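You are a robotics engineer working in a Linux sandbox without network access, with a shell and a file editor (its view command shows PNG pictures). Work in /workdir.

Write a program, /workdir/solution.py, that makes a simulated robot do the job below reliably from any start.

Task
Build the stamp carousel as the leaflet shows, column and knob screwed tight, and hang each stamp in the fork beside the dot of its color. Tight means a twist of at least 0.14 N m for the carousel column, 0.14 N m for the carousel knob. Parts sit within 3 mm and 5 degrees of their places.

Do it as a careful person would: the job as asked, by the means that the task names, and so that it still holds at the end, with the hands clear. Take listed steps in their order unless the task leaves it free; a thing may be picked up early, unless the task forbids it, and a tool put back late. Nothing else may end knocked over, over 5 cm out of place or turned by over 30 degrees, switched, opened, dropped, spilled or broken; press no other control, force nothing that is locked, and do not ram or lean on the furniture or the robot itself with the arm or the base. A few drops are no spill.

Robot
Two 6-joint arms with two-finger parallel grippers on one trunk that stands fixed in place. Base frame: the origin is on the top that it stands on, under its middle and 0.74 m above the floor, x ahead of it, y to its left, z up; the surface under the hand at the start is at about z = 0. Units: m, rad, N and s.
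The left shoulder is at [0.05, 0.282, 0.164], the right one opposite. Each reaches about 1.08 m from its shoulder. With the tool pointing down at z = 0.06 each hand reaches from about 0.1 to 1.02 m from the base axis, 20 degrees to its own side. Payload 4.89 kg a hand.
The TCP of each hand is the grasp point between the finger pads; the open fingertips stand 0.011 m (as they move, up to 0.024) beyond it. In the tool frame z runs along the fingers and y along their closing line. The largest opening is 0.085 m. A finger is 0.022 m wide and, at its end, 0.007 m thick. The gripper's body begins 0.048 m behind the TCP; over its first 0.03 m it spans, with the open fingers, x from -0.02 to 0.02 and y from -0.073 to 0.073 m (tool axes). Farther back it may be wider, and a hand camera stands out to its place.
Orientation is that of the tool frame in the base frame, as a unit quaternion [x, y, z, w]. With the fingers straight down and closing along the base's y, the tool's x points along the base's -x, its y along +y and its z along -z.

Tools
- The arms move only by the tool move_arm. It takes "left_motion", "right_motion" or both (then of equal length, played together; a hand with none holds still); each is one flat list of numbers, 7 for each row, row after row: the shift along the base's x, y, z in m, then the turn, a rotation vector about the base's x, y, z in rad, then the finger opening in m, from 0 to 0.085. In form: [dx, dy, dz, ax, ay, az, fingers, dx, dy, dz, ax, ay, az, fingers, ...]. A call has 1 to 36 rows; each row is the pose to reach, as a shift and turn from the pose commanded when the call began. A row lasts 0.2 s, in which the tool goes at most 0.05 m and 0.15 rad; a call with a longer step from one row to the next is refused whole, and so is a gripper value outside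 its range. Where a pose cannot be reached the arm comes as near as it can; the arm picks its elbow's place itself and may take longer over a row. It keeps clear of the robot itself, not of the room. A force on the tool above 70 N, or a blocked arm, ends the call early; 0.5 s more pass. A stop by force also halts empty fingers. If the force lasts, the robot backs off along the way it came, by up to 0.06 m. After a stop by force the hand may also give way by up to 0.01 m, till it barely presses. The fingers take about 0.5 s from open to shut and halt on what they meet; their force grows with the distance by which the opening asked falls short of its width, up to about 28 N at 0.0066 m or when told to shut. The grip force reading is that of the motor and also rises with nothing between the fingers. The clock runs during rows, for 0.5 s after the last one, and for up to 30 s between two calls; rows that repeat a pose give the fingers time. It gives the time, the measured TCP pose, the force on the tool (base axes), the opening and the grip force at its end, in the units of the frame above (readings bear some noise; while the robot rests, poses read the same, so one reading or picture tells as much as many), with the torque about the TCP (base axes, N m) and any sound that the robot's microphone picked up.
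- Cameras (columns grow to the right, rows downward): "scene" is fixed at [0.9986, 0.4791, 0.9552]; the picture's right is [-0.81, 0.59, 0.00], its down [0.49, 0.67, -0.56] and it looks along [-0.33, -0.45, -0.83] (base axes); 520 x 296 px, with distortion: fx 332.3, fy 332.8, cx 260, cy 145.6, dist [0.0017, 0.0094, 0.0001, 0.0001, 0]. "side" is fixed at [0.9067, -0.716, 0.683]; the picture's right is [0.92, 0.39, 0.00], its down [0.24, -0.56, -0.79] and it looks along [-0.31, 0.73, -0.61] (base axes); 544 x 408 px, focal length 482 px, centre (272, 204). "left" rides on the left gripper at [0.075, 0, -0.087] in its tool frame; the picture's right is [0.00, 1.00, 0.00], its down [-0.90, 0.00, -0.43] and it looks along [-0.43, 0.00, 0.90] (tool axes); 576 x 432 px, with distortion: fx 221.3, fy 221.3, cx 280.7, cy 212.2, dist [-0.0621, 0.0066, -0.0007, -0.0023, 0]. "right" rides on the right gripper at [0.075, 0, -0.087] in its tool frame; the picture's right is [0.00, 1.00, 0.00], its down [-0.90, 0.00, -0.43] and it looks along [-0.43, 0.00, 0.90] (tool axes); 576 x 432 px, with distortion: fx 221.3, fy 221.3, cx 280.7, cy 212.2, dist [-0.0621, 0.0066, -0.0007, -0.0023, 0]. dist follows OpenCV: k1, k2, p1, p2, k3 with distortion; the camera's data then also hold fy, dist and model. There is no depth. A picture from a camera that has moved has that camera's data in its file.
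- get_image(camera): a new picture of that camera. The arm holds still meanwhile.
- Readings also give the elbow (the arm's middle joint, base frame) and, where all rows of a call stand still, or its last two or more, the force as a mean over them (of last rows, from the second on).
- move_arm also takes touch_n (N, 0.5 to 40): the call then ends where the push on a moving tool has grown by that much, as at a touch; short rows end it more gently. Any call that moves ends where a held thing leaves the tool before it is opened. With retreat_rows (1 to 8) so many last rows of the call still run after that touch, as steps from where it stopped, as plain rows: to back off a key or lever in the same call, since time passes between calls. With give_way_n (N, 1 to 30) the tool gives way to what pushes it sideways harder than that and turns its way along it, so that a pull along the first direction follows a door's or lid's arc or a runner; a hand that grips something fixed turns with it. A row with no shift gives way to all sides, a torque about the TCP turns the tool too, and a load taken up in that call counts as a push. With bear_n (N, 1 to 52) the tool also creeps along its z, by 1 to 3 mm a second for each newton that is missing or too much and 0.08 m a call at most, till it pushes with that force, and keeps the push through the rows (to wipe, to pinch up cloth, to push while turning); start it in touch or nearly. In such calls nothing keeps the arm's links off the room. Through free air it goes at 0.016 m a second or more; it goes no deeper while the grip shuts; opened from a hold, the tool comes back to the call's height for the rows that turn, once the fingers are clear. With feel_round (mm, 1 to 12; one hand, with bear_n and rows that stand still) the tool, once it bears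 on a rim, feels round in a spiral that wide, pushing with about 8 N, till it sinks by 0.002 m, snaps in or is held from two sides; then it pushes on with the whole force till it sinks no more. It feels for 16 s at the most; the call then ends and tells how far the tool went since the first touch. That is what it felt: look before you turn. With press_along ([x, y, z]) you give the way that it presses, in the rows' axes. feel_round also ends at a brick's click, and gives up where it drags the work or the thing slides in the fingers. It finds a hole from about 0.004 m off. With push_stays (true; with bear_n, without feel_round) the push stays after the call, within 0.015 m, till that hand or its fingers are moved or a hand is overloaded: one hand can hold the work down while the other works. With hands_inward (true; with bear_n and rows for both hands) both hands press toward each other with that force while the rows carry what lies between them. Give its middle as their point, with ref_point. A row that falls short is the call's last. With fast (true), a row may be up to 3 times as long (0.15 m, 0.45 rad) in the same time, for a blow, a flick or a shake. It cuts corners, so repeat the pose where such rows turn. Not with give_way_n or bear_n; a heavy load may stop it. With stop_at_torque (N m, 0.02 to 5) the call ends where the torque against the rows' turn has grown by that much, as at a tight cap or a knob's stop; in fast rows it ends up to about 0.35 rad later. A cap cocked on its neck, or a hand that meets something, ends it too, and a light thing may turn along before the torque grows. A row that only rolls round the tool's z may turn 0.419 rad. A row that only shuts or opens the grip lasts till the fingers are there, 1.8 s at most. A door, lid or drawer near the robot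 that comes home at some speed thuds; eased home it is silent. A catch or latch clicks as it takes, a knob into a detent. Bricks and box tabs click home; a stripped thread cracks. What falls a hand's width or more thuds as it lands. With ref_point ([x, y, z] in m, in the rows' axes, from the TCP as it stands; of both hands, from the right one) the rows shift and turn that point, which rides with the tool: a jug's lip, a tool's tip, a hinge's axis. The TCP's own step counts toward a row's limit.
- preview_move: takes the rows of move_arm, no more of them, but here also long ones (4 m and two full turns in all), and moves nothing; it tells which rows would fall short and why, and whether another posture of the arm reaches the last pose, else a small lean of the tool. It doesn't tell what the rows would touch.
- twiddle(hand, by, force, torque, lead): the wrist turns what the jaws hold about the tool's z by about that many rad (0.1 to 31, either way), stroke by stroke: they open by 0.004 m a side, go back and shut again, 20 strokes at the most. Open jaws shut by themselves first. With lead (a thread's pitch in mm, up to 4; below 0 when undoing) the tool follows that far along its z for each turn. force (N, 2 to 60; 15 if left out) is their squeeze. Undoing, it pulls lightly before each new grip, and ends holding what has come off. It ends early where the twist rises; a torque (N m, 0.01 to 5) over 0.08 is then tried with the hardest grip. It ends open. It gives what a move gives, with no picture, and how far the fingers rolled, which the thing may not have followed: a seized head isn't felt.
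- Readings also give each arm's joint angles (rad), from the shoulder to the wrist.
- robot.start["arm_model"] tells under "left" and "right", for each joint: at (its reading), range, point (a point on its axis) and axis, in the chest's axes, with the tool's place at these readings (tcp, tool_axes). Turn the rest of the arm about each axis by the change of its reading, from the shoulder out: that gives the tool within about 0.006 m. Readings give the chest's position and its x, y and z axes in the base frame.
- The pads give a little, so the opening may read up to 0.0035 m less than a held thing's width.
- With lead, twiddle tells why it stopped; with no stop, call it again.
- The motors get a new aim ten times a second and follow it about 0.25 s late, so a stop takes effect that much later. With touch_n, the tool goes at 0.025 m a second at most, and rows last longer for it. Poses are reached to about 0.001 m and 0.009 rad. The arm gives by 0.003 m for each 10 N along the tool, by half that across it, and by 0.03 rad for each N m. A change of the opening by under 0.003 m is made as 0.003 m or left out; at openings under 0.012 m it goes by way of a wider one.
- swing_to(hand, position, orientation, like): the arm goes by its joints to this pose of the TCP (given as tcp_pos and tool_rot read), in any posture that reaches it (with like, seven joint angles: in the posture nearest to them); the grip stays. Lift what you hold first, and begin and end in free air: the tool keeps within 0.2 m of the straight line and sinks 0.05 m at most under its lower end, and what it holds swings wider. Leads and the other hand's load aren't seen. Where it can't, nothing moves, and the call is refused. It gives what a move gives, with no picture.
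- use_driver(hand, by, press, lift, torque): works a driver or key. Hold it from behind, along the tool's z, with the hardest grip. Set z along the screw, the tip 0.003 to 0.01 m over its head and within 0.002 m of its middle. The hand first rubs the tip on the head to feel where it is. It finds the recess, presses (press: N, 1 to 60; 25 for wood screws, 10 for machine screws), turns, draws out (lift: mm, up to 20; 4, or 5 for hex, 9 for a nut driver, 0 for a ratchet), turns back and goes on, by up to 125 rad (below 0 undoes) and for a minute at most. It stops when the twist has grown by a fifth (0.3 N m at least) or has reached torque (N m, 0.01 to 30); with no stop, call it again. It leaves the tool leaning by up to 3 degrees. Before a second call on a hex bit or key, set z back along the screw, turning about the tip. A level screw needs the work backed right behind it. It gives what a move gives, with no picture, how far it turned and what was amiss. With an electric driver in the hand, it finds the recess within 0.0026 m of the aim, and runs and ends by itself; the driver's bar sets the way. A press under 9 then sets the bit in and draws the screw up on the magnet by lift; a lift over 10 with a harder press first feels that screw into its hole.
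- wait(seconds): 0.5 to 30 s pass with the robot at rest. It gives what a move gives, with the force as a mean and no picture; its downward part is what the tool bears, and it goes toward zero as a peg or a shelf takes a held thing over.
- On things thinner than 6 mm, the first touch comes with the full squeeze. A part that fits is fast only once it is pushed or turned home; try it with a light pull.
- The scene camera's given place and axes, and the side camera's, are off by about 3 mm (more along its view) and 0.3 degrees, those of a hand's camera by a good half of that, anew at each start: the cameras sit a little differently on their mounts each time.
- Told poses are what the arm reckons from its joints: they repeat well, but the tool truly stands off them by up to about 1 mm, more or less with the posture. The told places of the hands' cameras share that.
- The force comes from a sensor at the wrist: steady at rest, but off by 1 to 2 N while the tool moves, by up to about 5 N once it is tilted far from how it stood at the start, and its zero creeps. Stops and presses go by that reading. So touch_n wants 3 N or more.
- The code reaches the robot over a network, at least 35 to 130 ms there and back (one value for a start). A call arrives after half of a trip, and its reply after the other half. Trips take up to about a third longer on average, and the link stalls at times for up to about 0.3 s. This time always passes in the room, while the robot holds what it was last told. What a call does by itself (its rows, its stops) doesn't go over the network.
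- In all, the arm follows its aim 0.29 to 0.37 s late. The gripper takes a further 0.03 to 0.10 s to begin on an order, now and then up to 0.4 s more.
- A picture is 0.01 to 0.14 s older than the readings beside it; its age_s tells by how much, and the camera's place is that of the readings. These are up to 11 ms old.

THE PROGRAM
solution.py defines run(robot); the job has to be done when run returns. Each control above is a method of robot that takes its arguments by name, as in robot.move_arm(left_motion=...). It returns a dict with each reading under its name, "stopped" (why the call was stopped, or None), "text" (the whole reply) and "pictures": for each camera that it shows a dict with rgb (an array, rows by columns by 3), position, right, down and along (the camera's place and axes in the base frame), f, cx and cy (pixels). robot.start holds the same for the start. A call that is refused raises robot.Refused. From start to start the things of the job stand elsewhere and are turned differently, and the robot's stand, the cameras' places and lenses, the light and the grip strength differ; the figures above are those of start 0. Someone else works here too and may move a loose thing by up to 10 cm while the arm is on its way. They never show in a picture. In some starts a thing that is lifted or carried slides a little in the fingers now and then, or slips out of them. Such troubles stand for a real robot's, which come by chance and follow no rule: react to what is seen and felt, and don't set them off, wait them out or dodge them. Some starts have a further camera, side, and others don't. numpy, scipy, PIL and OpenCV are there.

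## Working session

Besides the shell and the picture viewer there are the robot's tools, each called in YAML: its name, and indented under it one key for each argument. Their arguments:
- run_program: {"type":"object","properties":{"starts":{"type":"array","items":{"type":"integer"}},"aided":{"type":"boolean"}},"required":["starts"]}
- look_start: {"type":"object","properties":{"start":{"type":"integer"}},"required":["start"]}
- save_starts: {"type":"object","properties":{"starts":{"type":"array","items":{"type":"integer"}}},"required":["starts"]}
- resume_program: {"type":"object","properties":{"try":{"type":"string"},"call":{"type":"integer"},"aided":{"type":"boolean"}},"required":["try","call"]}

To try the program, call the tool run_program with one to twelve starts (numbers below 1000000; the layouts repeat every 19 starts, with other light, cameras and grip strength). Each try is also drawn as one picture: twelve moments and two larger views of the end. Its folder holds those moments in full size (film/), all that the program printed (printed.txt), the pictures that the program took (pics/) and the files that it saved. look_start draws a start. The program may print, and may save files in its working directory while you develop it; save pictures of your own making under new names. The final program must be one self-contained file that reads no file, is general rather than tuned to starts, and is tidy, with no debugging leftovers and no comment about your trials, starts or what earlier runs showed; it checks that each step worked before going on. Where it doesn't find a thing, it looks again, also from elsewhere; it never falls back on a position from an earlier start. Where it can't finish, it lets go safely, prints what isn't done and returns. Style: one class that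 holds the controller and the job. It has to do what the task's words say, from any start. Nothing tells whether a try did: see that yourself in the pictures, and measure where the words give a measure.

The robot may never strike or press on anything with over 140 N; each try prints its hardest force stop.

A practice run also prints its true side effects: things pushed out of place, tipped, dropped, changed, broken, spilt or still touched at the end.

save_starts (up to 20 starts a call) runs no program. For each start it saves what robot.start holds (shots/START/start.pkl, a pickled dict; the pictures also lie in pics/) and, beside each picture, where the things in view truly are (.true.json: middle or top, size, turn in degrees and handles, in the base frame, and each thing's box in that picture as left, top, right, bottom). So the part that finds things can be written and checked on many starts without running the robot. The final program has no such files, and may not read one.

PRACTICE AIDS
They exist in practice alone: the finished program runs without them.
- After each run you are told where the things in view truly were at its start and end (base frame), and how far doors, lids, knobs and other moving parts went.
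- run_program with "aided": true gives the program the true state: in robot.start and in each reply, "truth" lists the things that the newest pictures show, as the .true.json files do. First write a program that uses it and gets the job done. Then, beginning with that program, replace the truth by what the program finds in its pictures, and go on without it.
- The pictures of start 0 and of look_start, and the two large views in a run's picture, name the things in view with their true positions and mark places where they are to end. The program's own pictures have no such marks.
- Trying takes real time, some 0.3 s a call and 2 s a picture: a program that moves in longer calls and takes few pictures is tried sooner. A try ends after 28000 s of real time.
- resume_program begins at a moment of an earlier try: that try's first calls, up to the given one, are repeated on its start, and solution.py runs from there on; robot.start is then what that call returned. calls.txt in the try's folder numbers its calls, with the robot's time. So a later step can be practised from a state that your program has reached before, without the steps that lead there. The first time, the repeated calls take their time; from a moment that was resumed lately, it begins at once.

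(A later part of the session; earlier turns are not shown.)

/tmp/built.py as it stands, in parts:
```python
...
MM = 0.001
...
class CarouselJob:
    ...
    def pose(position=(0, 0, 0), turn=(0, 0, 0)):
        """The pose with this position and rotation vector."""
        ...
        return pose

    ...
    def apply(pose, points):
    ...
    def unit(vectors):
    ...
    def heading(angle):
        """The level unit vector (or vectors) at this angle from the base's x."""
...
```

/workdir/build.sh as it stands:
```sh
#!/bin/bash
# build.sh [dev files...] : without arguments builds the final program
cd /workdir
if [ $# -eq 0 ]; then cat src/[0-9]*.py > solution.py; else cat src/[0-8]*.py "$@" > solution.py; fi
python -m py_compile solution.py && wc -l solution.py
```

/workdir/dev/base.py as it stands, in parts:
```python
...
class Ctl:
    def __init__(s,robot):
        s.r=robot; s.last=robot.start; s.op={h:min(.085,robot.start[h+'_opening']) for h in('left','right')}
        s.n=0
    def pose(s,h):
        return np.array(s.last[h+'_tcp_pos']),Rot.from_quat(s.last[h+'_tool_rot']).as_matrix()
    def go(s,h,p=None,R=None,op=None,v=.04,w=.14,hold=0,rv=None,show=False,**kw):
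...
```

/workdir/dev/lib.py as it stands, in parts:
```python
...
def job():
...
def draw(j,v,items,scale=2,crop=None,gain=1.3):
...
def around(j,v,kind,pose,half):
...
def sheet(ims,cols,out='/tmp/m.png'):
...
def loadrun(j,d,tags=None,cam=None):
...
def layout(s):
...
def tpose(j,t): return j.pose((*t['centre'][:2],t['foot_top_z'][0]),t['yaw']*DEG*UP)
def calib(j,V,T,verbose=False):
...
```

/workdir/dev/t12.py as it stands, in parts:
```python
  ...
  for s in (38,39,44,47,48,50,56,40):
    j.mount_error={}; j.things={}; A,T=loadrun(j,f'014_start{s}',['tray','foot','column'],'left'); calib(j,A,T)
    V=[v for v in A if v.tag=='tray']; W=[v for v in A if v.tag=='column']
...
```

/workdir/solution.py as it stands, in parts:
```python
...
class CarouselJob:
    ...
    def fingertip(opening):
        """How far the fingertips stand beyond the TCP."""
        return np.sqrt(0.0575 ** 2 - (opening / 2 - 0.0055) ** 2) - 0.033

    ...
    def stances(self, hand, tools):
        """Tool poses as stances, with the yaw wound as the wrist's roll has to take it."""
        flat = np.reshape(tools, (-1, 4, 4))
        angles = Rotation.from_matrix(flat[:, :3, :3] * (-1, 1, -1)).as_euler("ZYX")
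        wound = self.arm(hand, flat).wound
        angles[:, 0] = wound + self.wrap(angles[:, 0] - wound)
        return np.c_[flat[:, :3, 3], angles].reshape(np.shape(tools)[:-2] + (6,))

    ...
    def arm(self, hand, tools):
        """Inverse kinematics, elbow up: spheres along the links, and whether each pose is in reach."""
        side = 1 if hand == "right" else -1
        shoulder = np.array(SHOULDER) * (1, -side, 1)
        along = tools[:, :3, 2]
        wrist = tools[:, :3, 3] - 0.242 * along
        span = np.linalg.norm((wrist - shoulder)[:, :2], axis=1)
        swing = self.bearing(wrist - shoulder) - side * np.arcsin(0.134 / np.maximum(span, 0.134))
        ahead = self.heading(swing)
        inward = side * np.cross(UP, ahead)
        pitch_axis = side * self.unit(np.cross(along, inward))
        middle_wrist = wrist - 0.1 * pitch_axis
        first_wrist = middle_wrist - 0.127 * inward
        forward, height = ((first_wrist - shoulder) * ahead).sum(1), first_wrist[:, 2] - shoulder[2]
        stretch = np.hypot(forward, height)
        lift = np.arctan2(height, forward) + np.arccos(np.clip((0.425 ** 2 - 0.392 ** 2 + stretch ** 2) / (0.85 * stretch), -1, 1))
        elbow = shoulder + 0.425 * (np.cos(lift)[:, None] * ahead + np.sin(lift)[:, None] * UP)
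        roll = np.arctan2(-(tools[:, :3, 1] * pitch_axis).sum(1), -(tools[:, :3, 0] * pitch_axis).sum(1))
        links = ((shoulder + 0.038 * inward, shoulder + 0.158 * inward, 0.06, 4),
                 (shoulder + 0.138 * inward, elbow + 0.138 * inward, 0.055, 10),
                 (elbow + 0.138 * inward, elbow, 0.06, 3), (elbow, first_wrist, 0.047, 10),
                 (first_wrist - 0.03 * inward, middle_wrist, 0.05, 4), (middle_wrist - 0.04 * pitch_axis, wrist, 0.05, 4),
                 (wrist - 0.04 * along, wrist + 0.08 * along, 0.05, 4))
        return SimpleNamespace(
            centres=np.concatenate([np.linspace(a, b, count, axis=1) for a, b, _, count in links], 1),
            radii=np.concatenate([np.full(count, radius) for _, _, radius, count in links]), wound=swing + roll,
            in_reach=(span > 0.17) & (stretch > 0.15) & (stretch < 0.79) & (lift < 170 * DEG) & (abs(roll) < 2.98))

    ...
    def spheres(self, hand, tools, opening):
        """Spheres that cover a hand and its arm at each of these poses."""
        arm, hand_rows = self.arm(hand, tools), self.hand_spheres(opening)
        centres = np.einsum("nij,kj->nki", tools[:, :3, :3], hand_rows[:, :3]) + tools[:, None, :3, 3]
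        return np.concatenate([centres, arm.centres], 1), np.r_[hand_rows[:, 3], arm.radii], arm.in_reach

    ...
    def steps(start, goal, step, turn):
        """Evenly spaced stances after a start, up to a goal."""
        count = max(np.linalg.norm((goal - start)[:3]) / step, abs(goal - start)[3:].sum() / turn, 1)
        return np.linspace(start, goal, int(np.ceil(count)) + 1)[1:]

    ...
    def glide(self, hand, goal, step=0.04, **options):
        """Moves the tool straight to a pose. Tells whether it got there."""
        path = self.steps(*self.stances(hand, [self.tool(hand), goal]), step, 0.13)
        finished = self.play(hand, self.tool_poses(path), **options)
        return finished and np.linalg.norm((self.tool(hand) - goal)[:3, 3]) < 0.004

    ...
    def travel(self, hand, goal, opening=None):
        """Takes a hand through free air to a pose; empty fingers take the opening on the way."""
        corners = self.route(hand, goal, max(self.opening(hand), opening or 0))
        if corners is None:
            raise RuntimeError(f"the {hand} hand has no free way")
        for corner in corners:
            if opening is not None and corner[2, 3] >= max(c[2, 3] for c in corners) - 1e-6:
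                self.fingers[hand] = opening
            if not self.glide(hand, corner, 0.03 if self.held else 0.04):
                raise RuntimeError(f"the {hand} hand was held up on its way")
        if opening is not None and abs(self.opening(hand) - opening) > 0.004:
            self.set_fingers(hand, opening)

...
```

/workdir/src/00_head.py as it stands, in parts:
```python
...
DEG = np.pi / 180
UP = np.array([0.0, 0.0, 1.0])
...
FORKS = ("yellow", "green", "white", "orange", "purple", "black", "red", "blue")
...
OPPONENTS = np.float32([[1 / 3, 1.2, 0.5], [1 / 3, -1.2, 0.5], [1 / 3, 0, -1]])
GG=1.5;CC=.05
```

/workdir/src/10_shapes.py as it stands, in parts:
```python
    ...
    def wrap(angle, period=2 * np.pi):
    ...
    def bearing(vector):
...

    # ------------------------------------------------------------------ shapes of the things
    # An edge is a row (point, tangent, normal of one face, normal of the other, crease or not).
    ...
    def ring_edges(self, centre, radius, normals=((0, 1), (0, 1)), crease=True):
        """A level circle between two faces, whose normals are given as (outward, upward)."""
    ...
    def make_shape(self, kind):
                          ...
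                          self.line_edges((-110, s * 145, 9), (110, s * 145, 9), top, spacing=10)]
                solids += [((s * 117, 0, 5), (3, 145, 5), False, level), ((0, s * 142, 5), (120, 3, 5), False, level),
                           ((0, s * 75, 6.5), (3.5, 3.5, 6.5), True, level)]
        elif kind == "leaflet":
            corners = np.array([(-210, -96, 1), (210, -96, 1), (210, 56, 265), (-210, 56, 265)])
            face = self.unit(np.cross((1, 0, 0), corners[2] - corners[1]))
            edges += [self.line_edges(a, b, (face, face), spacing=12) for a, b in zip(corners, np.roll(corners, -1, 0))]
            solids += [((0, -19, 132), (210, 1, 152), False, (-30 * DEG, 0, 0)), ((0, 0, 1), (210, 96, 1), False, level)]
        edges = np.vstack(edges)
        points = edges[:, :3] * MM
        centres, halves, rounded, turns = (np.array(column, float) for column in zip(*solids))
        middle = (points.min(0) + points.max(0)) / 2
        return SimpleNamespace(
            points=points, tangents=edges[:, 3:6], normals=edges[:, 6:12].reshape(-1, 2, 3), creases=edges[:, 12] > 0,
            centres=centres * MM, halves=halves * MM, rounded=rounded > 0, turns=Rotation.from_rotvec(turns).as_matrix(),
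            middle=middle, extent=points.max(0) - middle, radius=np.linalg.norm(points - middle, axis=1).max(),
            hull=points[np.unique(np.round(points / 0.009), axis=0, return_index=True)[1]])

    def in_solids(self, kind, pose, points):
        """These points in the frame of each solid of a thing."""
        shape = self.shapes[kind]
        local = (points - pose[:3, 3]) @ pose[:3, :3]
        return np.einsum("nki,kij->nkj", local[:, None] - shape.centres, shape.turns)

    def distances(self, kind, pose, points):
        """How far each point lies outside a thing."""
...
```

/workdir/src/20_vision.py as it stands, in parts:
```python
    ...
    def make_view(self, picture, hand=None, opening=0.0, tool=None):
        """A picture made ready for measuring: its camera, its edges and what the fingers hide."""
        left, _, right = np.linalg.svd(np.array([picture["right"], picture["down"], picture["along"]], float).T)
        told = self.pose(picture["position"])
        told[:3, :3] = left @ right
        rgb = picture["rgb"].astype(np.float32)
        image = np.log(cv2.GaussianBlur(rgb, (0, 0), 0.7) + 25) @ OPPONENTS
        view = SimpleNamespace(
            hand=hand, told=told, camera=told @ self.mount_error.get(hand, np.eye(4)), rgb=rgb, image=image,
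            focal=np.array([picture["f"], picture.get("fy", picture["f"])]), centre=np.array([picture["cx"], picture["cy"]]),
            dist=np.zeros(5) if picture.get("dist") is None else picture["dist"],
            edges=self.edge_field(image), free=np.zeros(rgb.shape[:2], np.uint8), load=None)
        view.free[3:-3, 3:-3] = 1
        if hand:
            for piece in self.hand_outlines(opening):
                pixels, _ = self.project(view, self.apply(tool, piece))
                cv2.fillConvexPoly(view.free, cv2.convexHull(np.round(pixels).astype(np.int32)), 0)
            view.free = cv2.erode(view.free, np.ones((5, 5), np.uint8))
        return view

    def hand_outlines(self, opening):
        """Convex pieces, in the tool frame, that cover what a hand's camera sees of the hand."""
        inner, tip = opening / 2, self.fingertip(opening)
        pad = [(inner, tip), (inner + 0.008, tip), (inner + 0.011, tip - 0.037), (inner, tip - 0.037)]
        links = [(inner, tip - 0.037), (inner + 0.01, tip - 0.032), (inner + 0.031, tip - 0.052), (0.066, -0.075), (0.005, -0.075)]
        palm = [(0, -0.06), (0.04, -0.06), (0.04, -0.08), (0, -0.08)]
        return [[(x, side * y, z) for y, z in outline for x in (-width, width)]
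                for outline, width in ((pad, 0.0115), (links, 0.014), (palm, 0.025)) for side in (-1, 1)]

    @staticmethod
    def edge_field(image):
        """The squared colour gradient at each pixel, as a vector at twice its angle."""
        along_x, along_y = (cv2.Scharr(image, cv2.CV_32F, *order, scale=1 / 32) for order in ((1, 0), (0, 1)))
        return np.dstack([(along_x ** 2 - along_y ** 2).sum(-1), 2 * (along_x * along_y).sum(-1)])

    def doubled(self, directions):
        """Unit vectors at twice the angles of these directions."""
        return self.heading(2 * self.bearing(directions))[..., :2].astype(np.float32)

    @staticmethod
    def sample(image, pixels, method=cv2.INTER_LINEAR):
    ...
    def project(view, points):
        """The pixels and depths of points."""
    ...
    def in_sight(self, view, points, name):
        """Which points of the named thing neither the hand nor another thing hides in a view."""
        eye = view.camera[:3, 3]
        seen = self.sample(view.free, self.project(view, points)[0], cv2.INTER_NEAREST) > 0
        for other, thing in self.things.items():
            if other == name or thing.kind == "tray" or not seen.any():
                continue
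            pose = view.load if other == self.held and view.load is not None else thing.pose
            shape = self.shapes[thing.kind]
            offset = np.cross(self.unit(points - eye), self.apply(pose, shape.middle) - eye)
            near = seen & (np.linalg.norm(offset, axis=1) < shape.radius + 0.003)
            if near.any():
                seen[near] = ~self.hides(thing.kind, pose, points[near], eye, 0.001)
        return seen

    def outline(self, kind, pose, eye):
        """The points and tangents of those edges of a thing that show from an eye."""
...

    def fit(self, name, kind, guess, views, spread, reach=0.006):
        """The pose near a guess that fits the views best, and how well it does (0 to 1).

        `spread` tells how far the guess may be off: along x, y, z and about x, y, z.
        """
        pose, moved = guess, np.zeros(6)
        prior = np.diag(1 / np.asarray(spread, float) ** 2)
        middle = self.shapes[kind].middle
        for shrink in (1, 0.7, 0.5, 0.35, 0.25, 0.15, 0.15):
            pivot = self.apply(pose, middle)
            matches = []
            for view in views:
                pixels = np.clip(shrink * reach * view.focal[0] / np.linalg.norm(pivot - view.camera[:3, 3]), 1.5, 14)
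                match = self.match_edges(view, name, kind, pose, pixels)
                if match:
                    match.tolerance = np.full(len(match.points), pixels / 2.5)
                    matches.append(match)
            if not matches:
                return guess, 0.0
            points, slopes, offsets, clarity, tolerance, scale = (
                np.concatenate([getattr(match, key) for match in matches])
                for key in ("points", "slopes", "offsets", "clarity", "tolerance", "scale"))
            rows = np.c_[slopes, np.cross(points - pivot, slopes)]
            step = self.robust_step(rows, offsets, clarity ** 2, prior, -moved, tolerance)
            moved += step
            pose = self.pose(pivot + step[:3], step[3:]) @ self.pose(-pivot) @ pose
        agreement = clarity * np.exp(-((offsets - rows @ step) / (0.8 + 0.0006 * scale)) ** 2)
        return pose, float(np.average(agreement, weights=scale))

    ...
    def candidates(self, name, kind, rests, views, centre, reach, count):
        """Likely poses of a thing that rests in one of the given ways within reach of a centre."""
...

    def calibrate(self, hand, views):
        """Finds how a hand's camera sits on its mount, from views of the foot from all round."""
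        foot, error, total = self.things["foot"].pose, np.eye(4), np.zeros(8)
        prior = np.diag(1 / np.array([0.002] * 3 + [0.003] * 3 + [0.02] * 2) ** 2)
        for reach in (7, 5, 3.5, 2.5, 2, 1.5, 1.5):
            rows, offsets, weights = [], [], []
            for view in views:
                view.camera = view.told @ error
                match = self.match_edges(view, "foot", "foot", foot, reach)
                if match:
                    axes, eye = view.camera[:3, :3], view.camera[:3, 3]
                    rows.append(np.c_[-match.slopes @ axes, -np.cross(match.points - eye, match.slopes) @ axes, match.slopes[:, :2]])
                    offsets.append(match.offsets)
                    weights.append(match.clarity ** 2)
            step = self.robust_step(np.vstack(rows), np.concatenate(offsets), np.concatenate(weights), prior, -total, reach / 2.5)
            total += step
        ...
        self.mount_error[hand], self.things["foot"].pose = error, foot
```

```bash
cd /workdir && sed -i 's/^GG=1.5;CC=.05$/FAINT_EDGE = 0.05/' src/00_head.py && sed -i 's/CC \*\* 2/FAINT_EDGE ** 2/g' src/20_vision.py && cd dev && cat > t14.py <<'E'
from lib import *
j=job(); ims=[]; F={c:[] for c in FORKS}; Dd={c:[] for c in FORKS}
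for s in (38,39,44,47,48,50,56,40):
    j.mount_error={}; j.things={}; A,T=loadrun(j,f'014_start{s}'); calib(j,A,T)
    for n,t in T.items():
        if n!='column': j.things[n]=SimpleNamespace(kind='tray' if 'tray' in n else 'stamp' if n in FORKS else n,pose=tpose(j,t))
    V=[v for v in A if v.tag=='tray']
    for c in FORKS:
        P=j.things[c].pose; vals=[]
        for v in V:
            pts=j.apply(P,j.heading(np.arange(12)*30*DEG)*.007+.058*UP); ok=j.in_sight(v,pts,c)
            if np.linalg.norm(v.camera[:3,3]-pts[0])<.45: vals+=list(j.sample(v.rgb,j.project(v,pts)[0])[ok])
        F[c].append(np.median(vals,0))
        P=j.things['wheel'].pose; vals=[]
        for v in V:
            pts=j.apply(P@j.pose(turn=FORKS.index(c)*45*DEG*UP),j.heading(np.arange(8)*45*DEG)*.004+(.039,0,.004)); ok=j.in_sight(v,pts,'wheel')
            if np.linalg.norm(v.camera[:3,3]-pts[0])<.45: vals+=list(j.sample(v.rgb,j.project(v,pts)[0])[ok])
        Dd[c].append(np.median(vals,0))
        if s in(38,44,48,50):
          for v in [v for v in A if v.tag==c][:2]:
            ims.append(draw(j,v,[(c,'stamp',j.fit(c,'stamp',j.things[c].pose,[w for w in A if w.tag==c],[.005,.005,.002,.01,.01,.1],.004)[0])] if s==38 else [],1.5,around(j,v,'stamp',j.things[c].pose,52),gain=1))
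for X in(F,Dd):
  for c in FORKS: print(c[:3],' '.join('%3d,%3d,%3d'%tuple(x) for x in X[c]))
sheet(ims,10)
E
python t14.py
```

```text
yel 217,187, 60 212,196, 73 224,209, 95 213,186, 63 200,175, 57 232,197, 56 190,163, 49 211,193, 61
numpy/_core/fromnumeric.py:3860: RuntimeWarning: Mean of empty slice.
  return _methods._mean(a, axis=axis, dtype=dtype,
numpy/_core/_methods.py:144: RuntimeWarning: invalid value encountered in scalar divide
  ret = ret.dtype.type(ret / rcount)
Traceback (most recent call last):
  File "/workdir/dev/t14.py", line 23, in <module>
    for c in FORKS: print(c[:3],' '.join('%3d,%3d,%3d'%tuple(x) for x in X[c]))
                                ~~~~~~~~^^^^^^^^^^^^^^^^^^^^^^^^^^^^^^^^^^^^^^
  File "/workdir/dev/t14.py", line 23, in <genexpr>
    for c in FORKS: print(c[:3],' '.join('%3d,%3d,%3d'%tuple(x) for x in X[c]))
                                                       ~~~~~^^^
TypeError: 'numpy.float64' object is not iterable
```

View /tmp/m.png

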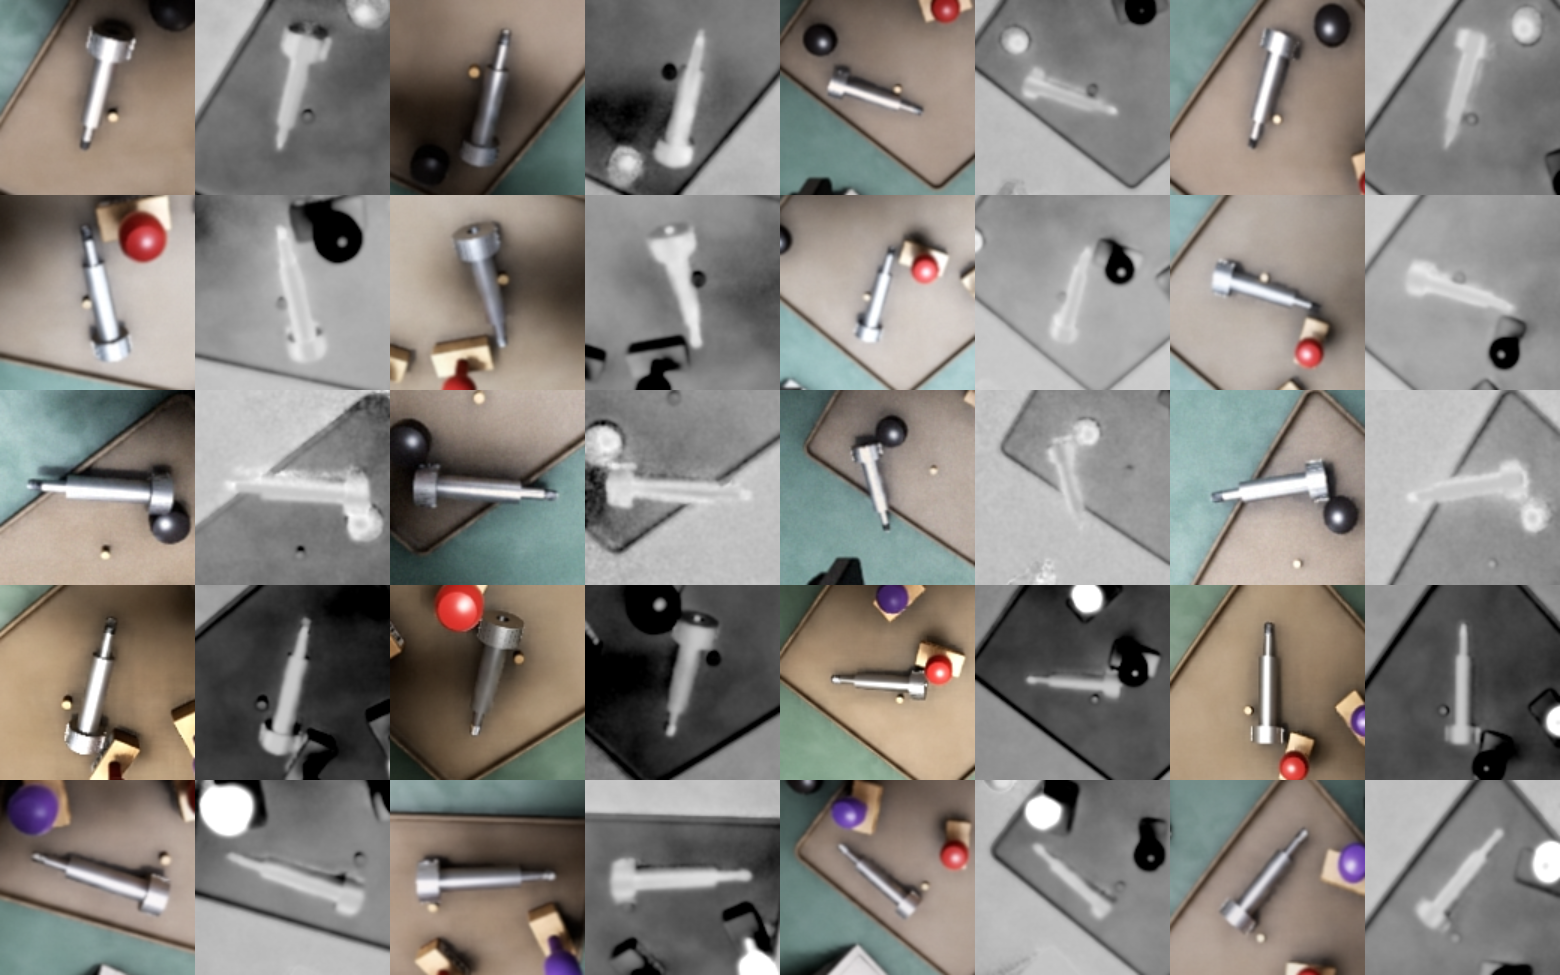

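```bash
cd /workdir/dev && sed -i 's/append(np.median(vals,0))/append(np.median(vals,0) if vals else np.zeros(3))/' t14.py && python t14.py
```

```text
yel 217,187, 60 212,196, 73 224,209, 95 213,186, 63 200,175, 57 232,197, 56 190,163, 49 211,193, 61
gre 107,213,159  89,178,121 110,206,165 138,241,180   0,  0,  0  97,194,126 104,195,140 108,218,164
whi 254,247,240 233,238,241 233,235,238 232,226,220 244,238,230 254,254,253 226,222,224 236,238,237
ora 249,153, 74 230,150, 78 231,174,109 229,145, 75 235,166, 88 246,157, 70 221,140, 76 232,152, 75
pur  73, 44,130  84, 54,146  64, 41,127  96, 62,150  87, 57,158  94, 59,146 130, 88,187 124, 89,201
bla  37, 38, 44  37, 39, 42  49, 51, 62  30, 30, 33  45, 47, 54  31, 27, 27  32, 32, 38  30, 33, 40
red 202, 55, 54 200, 64, 61 230, 93, 96 212, 70, 65 220, 84, 86 246, 75, 68 209, 69, 69 207, 66, 65
blu  62,125,239  54,103,184  60,118,221  74,132,229   0,  0,  0  58,103,190  51, 97,185  66,132,239
yel 254,254,228 236,227,173 239,250,221 254,254,227   0,  0,  0 249,239,180 232,220,182 254,252,204
gre 178,228,218 154,202,171 161,220,212 214,250,228   0,  0,  0 167,214,184 167,199,182 153,216,196
whi 237,247,254 223,226,221 220,237,253 254,254,254   0,  0,  0 234,236,237 220,216,217 229,239,246
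ora 216,137,111 206,131, 90 208,156,136 253,189,148   0,  0,  0 214,130, 91 202,130, 99 213,136,105
pur 120,105,197 124,101,167 138,128,216 183,150,228   0,  0,  0 122, 98,170 123, 96,168 133,115,207
bla  81, 92,109  74, 77, 79 106,122,147 115,114,122   0,  0,  0  73, 75, 76  82, 83, 93  79, 90,105
red 222,152,172 197,117,116 220,185,204 253,184,188   0,  0,  0 203,114,111 216,142,150 213,140,156
blu 174,209,251 143,172,211 178,211,252 212,232,254   0,  0,  0 143,172,222 171,189,217 159,194,243
```

View /tmp/m.png

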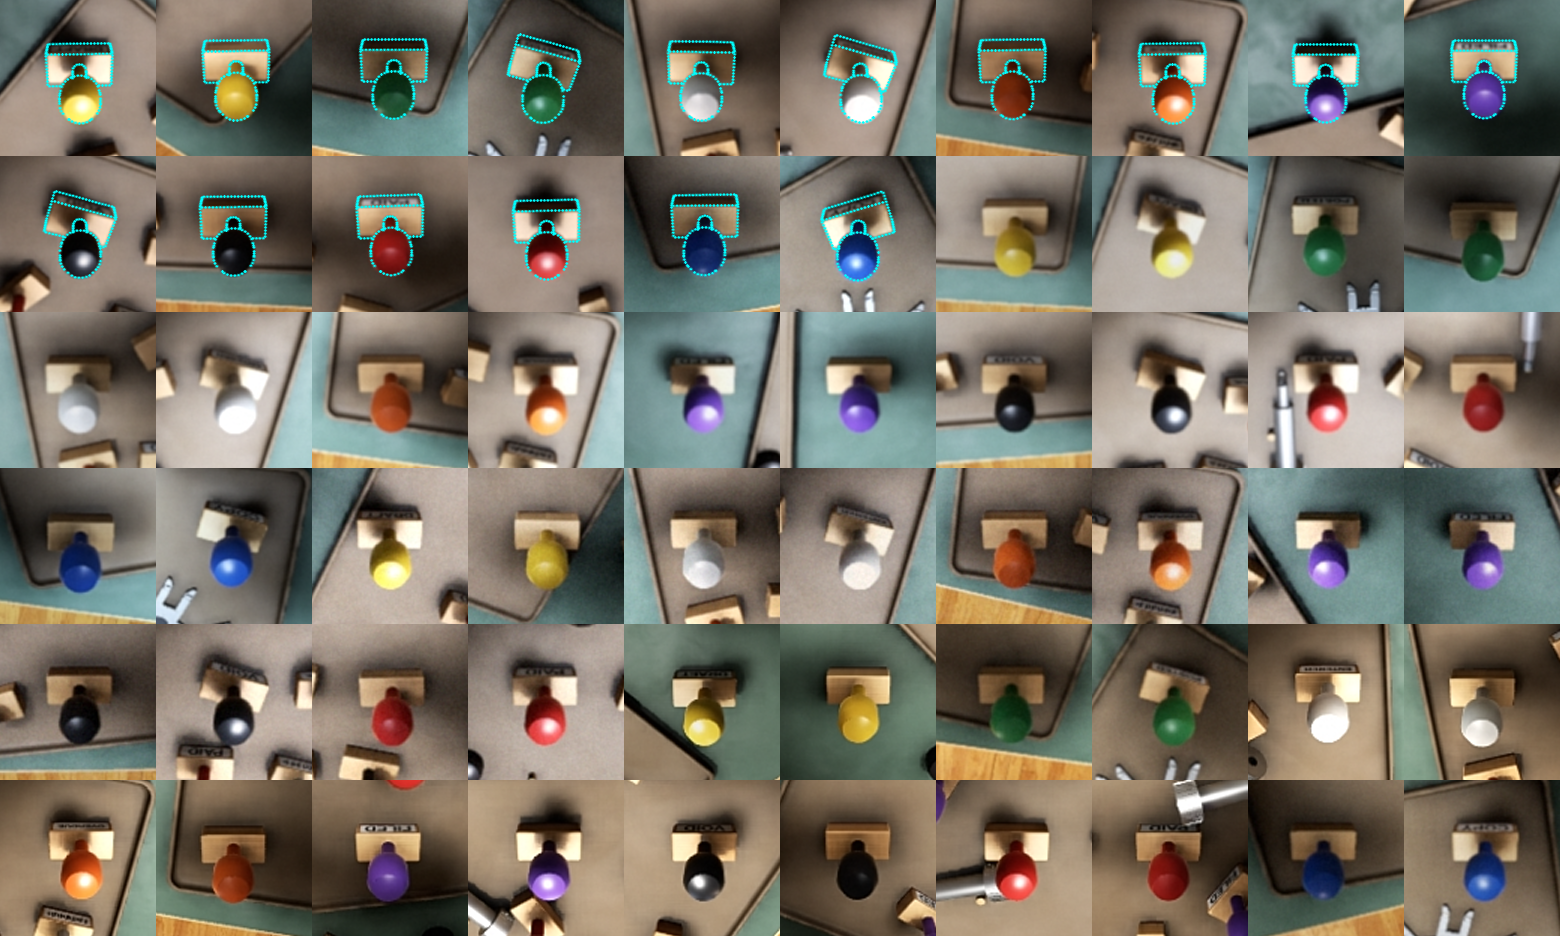

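```bash
cd /workdir/dev && cat > t15.py <<'E'
from lib import *
j=job()
for s in (38,39,44,47,48,50,56,40):
    j.mount_error={}; j.things={}; A,T=loadrun(j,f'014_start{s}'); calib(j,A,T)
    for n,t in T.items():
        if n!='column': j.things[n]=SimpleNamespace(kind='tray' if 'tray' in n else 'stamp' if n in FORKS else n,pose=tpose(j,t))
    out=[]
    for c in FORKS:
        o=[]
        for tag in ('tray',c):
            V=[v for v in A if v.tag==tag and np.linalg.norm(v.camera[:3,3]-T[c]['centre'])<.45]
            if not V: o.append('-'); continue
            P=j.fit(c,'stamp',j.things[c].pose,V,[.005,.005,.002,.01,.01,.1],.004)[0]; r=[]
            for side in (-1,1):
                pts=j.apply(P,[(x*MM,side*.012,z*MM) for x in range(-15,16,3) for z in (8,10,12)]); tot=0;wt=0
                for v in V:
                    ray=v.camera[:3,3]-pts.mean(0); px=side*P[:3,1]@j.unit(ray)*.018*v.focal[0]/np.linalg.norm(ray)
                    ok=j.in_sight(v,pts,c)
                    if px>3 and ok.any():
                        L=np.log(j.sample(v.rgb,j.project(v,pts)[0])[ok]+5); w=(px-3)*ok.mean(); tot+=w*np.mean(L[:,0]-L[:,2]); wt+=w
                r.append(f'{tot/wt*100:.0f}' if wt else '?')
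            o.append('/'.join(r))
        out.append(','.join(o))
    print(s,'  '.join(out))
E
python t15.py
```

```text
38 ?/76,32/67  ?/64,12/95  ?/?,26/98  ?/72,26/87  14/?,2/92  ?/79,24/114  ?/?,4/119  ?/75,14/77
39 ?/86,27/80  ?/81,38/85  ?/?,25/103  ?/63,34/83  ?/65,55/69  22/?,11/117  ?/?,36/92  ?/110,?/121
44 ?/59,16/67  ?/52,5/67  ?/?,16/81  ?/47,19/74  ?/?,3/47  14/?,9/91  ?/?,22/64  ?/58,1/70
47 ?/68,-  ?/73,-  ?/?,22/94  ?/77,?/89  ?/?,-  ?/?,-  ?/?,?/91  ?/96,15/92
48 ?/57,29/55  -,-  ?/?,10/72  ?/61,12/75  ?/?,-6/64  ?/75,9/109  ?/?,19/71  -,-
50 ?/?,25/76  ?/90,22/90  ?/?,30/108  ?/103,33/112  30/?,16/124  ?/?,49/96  ?/?,21/122  ?/111,19/121
56 15/?,6/84  ?/73,24/90  ?/?,21/96  ?/65,25/91  ?/65,36/74  ?/71,20/104  ?/?,32/71  ?/92,19/96
40 1/?,-6/77  ?/62,20/73  ?/?,25/77  ?/63,21/80  ?/?,9/104  ?/70,15/91  ?/?,33/82  ?/70,15/88
```

```bash
cd /workdir && ls shots/13/pics runs/014_start51/pics; python - <<'E'
import sys; sys.path.insert(0,'dev')
from lib import *
T=layout(13)
print({n:(t['centre'][:2],t['yaw']) for n,t in T.items()})
ims=[cv2.imread(f) for f in sorted(glob.glob('runs/014_start51/pics/*.png'))]
print([i.shape for i in ims])
sheet([ims[i] for i in (1,2,4,5,6,7)],3)
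E
```

```text
runs/014_start51/pics:
000_left.json
000_left.png
000_right.json
000_right.png
000_scene.json
000_scene.png
000_side.json
000_side.png
001_scene.json
001_scene.png
003_left.json
003_left.png
005_left.json
005_left.png
009_right.json
009_right.png
011_right.json
011_right.png

shots/13/pics:
000_left.json
000_left.png
000_left.true.json
000_right.json
000_right.png
000_right.true.json
000_scene.json
000_scene.png
000_scene.true.json
000_side.json
000_side.png
000_side.true.json
{'foot': ([0.374, -0.038], 25.0), 'wheel': ([0.567, -0.196], 163.0), 'red': ([0.244, 0.204], 121.0), 'blue': ([0.704, -0.13], 131.0), 'yellow': ([0.262, 0.297], 139.0), 'green': ([0.587, -0.043], 158.0), 'white': ([0.311, 0.134], 129.0), 'orange': ([0.368, 0.191], 145.0), 'purple': ([0.13, 0.295], 137.0), 'black': ([0.315, 0.244], 137.0), 'column': ([0.176, 0.138], -94.0), 'knob': ([0.064, 0.218], -93.0), 'wheel tray': ([0.588, -0.168], 143.0), 'leaflet': ([0.176, -0.235], 145.0), 'stamp tray': ([0.247, 0.177], 135.0)}
[(432, 576, 3), (432, 576, 3), (296, 520, 3), (408, 544, 3), (296, 520, 3), (432, 576, 3), (432, 576, 3), (432, 576, 3), (432, 576, 3)]
```

View /tmp/m.png

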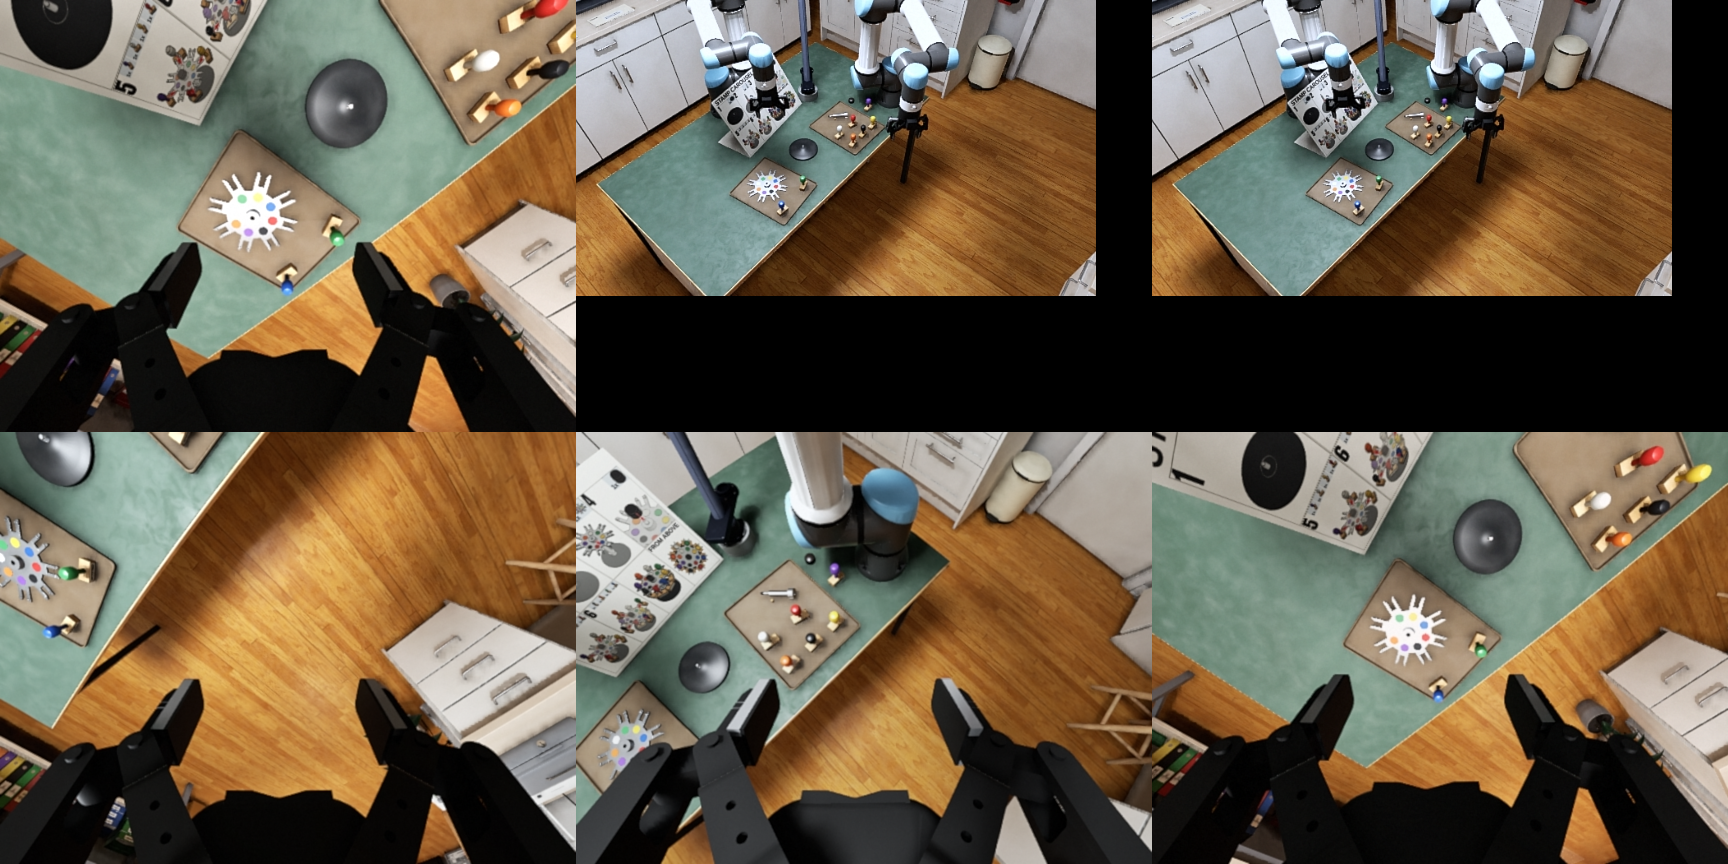

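```bash
cd /workdir && cat > src/00_head.py <<'E'
"""Builds the stamp carousel and hangs each stamp in the fork beside the dot of its colour.

Poses are 4 x 4 matrices in the base frame. A stance is a pose of the tool written as
(x, y, z, yaw, tilt, roll): at yaw 0 the hand's camera looks ahead, and a positive tilt leans
the hand forward, so that its camera comes on top. A step that goes wrong raises RuntimeError
and is tried again from a fresh look.
"""
import itertools
from types import SimpleNamespace

import cv2
import numpy as np
from scipy.optimize import linear_sum_assignment
from scipy.spatial.transform import Rotation

MM = 0.001
DEG = np.pi / 180
UP = np.array([0.0, 0.0, 1.0])
HANDS = ("left", "right")

# The leaflet: the dots round the wheel (counter-clockwise from above) and the order of hanging.
COLOURS = {"yellow": (210, 185, 55), "green": (70, 160, 100), "white": (230, 230, 230), "orange": (230, 130, 60),
           "purple": (95, 60, 160), "black": (35, 35, 40), "red": (205, 55, 55), "blue": (50, 105, 210)}
FORKS = tuple(COLOURS)
HANGING_ORDER = ("red", "yellow", "white", "purple", "blue", "green", "orange", "black")

# The round portions of the parts, as (radius, height) in mm from the bottom up.
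PROFILES = {
    "foot": [(65.7, 0), (65.7, 8.5), (48, 14), (16, 20), (3.3, 20), (3.3, 31)],
    "column": [(14, 0), (14, 13), (8, 13), (8, 71), (3.9, 71), (3.9, 87.5), (3.5, 87.5), (3.5, 96.5)],
    "wheel": [(14, 4), (14, 16)],
    "knob": [(15, 0), (15, 14), (12, 18), (6, 20)],
    "stamp": [(4.5, 18), (4.5, 42), (11.5, 47), (12, 53), (11.5, 60), (8.5, 66), (4, 68)],
}
# Where the fingers take a part: its width there, and the heights that the fingertips may go down to.
GRIPS = {"column": (0.016, (0.036, 0.026, 0.046, 0.018)), "wheel": (0.027, (0.006,)),
         "knob": (0.030, (0.002,)), "stamp": (0.024, (0.045,))}
# The heights of a part's underside as it meets its pin, when it has slipped on, and when it is home.
SEATS = {"column": (0.031, 0.025, 0.020), "wheel": (0.1165, 0.090, 0.090), "knob": (0.1165, 0.114, 0.107)}
THREAD_PITCH = {"column": 1.25, "knob": 1.05}
HANGING_RADIUS = 0.067
TRAY_FLOOR = 0.004

WIDE_OPEN = 0.085
SHOULDER = (0.06, 0.42, 0.163)
CAMERA = (0.075, 0, -0.087)
OPPONENTS = np.float32([[1 / 3, 1.2, 0.5], [1 / 3, -1.2, 0.5], [1 / 3, 0, -1]])
FAINT_EDGE = 0.05
GOOD_FIT = {"foot": 0.4, "column": 0.38, "wheel": 0.35, "knob": 0.52, "stamp": 0.38, "tray": 0.4, "leaflet": 0.25}
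E
cat > src/05_class.py <<'E'


class CarouselJob:
    """Finds the parts with the hands' cameras, builds the carousel and hangs the stamps."""

    def __init__(self, robot):
        self.robot = robot
        self.state = robot.start
        self.shapes = {kind: self.make_shape(kind) for kind in (*PROFILES, "tray", "leaflet", "stand")}
        self.things = {}
        self.mounted = []
        self.fallen = set()
        self.held = self.holder = self.grip = None
        self.mount_error = {}
        self.fingers = {hand: WIDE_OPEN for hand in HANDS}
        self.parking = {hand: self.tool(hand) for hand in HANDS}
E
python - <<'E'
s=open('src/10_shapes.py').read()
s=s.replace('''        edges = np.vstack(edges)
        points''','''        elif kind == "stand":
            edges.append(self.ring_edges(0 * UP, 45))
            solids += [((0, 0, 500), (30, 30, 500), True, level), ((0, 0, 50), (55, 55, 50), True, level)]
            solids += [((60, s * 420, 112), (70, 70, 112), True, level) for s in (-1, 1)]
        edges = np.vstack(edges)
        points''')
s=s.replace('''    def in_solids(''','''    def middle(self, name):
        thing = self.things[name]
        return self.apply(thing.pose, self.shapes[thing.kind].middle)

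    def upright(self, name):
        return self.things[name].pose[2, 2] > np.cos(15 * DEG)

    def ground(self, point):
        """The height of the table or tray under a point."""
        trays = [thing.pose for thing in self.things.values() if thing.kind == "tray"]
        inside = [(abs((point[:2] - tray[:2, 3]) @ tray[:2, :2]) < self.shapes["tray"].extent[:2]).all() for tray in trays]
        return TRAY_FLOOR if any(inside) else 0.0

    def in_solids(''')
s=s.replace('''    # ------------------------------------------------------------------ shapes of the things''','''    @staticmethod
    def mismatch(pose, other):
        """The distance and the angle between two poses."""
        return np.linalg.norm((pose - other)[:3, 3]), Rotation.from_matrix(pose[:3, :3] @ other[:3, :3].T).magnitude()

    def spins(self, count, span=2 * np.pi):
        """Evenly spaced turns about the vertical."""
        return np.array([self.pose(turn=angle * UP) for angle in np.arange(count) * span / count])

    # ------------------------------------------------------------------ shapes of the things''')
open('src/10_shapes.py','w').write(s)
s=open('src/20_vision.py').read()
s=s.replace('''    def fit(self, name, kind, guess, views, spread, reach=0.006):
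        """The pose near a guess that fits the views best, and how well it does (0 to 1).

        `spread` tells how far the guess may be off: along x, y, z and about x, y, z.
        """
        pose, moved = guess, np.zeros(6)
        prior = np.diag(1 / np.asarray(spread, float) ** 2)
''','''    def fit(self, name, kind, guess, views, spread, reach=0.004, axes=np.eye(3)):
        """The pose near a guess that fits the views best, and how well it does (0 to 1).

        `spread` tells how far the guess may be off: along and about each of the axes.
        """
        pose, moved = guess, np.zeros(6)
        scaled = np.kron(np.eye(2), axes) / spread
        prior = scaled @ scaled.T
''')
s=s.replace('''            pose = view.load if other == self.held and view.load is not None else thing.pose
''','''            pose = thing.pose
''').replace(", load=None)",")")
s=s.replace('''    def hand_outlines(self''','''    def photograph(self, camera):
        picture = self.robot.get_image(camera=camera)["pictures"][camera]
        if camera in HANDS:
            return self.make_view(picture, camera, self.opening(camera), self.tool(camera))
        return self.make_view(picture)

    def hand_outlines(self''')
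s=s.replace('''    def calibrate(self, hand, views):''','''    def calibrate(self, hand, views):''')
open('src/20_vision.py','w').write(s)
E
cat > src/25_recognition.py <<'E'

    # ------------------------------------------------------------------ recognising the things

    def rests(self, name, kind):
        """The ways in which a thing may rest, with its middle over the origin."""
        symmetry = {"foot": 1, "column": 1, "knob": 1, "wheel": 15, "stamp": 12, "tray": 60, "leaflet": 90}[kind]
        span = {"wheel": 45, "stamp": 180, "tray": 180}.get(kind, 360) * DEG
        rests = list(self.spins(symmetry, span))
        if name in self.mounted:
            return [self.pose(self.things[name].pose[2, 3] * UP) @ rest for rest in rests]
        lying = []
        if kind == "column":
            lying = [self.pose((-0.048, 0, 0.0145), (0, pitch * DEG, 0)) for pitch in (95, 89)]
        elif kind == "stamp" and name in self.fallen:
            lying = [self.pose((0, 0.034, 0.012), (90 * DEG, 0, 0)), self.pose((-0.034, 0, 0.022), (0, 90 * DEG, 0))]
        elif kind == "knob" and name in self.fallen:
            lying = [self.pose((-0.01, 0, 0.015), (0, 90 * DEG, 0))]
        rests += [spin @ rest for rest in lying for spin in self.spins(48)]
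        return [self.pose((0, 0, 0.002 if kind in GRIPS else 0)) @ rest for rest in rests]

    def spread(self, kind, pose):
        """How far a guess at the pose of a resting thing may be off."""
        if kind not in GRIPS:
            return 0.01, 0.01, 0.0005, 0.001, 0.001, 0.1
        lean = 0.01 if pose[2, 2] > 0.999 else 0.06
        return 0.01, 0.01, 0.002, lean, lean, 0.2

    def overlaps(self, name, kind, pose):
        """Whether a thing at this pose would stick in another one."""
        hull = self.apply(pose, self.shapes[kind].hull)
        core = (hull + hull.mean(0)) / 2
        return any(self.distances(thing.kind, thing.pose, core).min() < -0.002 for other, thing in self.things.items()
                   if other != name and thing.kind != "tray" and not (name in self.mounted and other in self.mounted))

    def search(self, name, kind, views, centre, reach, count=8):
        """Rows of (score, pose), the best first, for where a thing may be within reach of a centre."""
        found = []
        for guess in self.candidates(name, kind, self.rests(name, kind), views, centre, reach, count):
            if kind in GRIPS and name not in self.mounted:
                guess[2, 3] += self.ground(guess[:3, 3]) - 0.002
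            pose, score = self.fit(name, kind, guess, views, self.spread(kind, guess), 0.004 if kind in GRIPS else 0.012)
            if score > GOOD_FIT[kind] and not self.overlaps(name, kind, pose):
                found.append((score, pose))
        return sorted(found, key=lambda row: -row[0])

    def shown(self, name, views):
        """The views that show most of a thing, from nearby."""
        thing, chosen = self.things[name], []
        for view in views:
            eye = view.camera[:3, 3]
            points, _ = self.outline(thing.kind, thing.pose, eye)
            if np.linalg.norm(self.middle(name) - eye) < 0.42 and self.in_sight(view, points, name).mean() > 0.4:
                chosen.append(view)
        return chosen

    def track(self, name, views):
        """Corrects a thing's pose from new views, and seeks it round about if it has gone. Tells whether it is there."""
        thing = self.things[name]
        pose, score = self.fit(name, thing.kind, thing.pose, views, self.spread(thing.kind, thing.pose))
        if score < GOOD_FIT[thing.kind] + 0.08 or name in self.fallen:
            found = self.search(name, thing.kind, views, self.middle(name), 0.14)
            if found and found[0][0] > score + 0.05:
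                score, pose = found[0]
        if score < GOOD_FIT[thing.kind]:
            return False
        if thing.kind == "wheel":
            pose = self.turn_to_dots(pose, views)
        if name == self.anchor():
            shift = pose @ np.linalg.inv(thing.pose) if name == "wheel" else self.pose((*(pose - thing.pose)[:2, 3], 0))
            for other in ("foot", *self.mounted):
                carried = shift if self.things[other].kind == "stamp" else self.pose((*(pose - thing.pose)[:2, 3], 0))
                if other != name:
                    self.things[other].pose = carried @ self.things[other].pose
        thing.pose = pose
        return True

    def anchor(self):
        """The part by which the carousel is best seen."""
        return "wheel" if "knob" in self.mounted else "foot"

    def track_others(self, name, views):
        """Follows the loose things round a named one, as far as the views show them."""
        loose = [other for other, thing in self.things.items() if thing.kind in GRIPS and other not in self.mounted]
        for other in (self.anchor(), *loose):
            if other not in (name, self.held) and self.shown(other, views):
                self.track(other, views)

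    def tint(self, name, views, points):
        """The middling colour at these points of a thing, as a brightness and two hues."""
        values = [self.sample(view.image, self.project(view, points)[0])[self.in_sight(view, points, name)] for view in views]
        values = np.vstack(values)
        return np.median(values, 0) if len(values) else np.full(3, np.nan)

    @staticmethod
    def likeness(tints):
        """How well each of these tints goes with each of the leaflet's colours, whatever the cast and the glare."""
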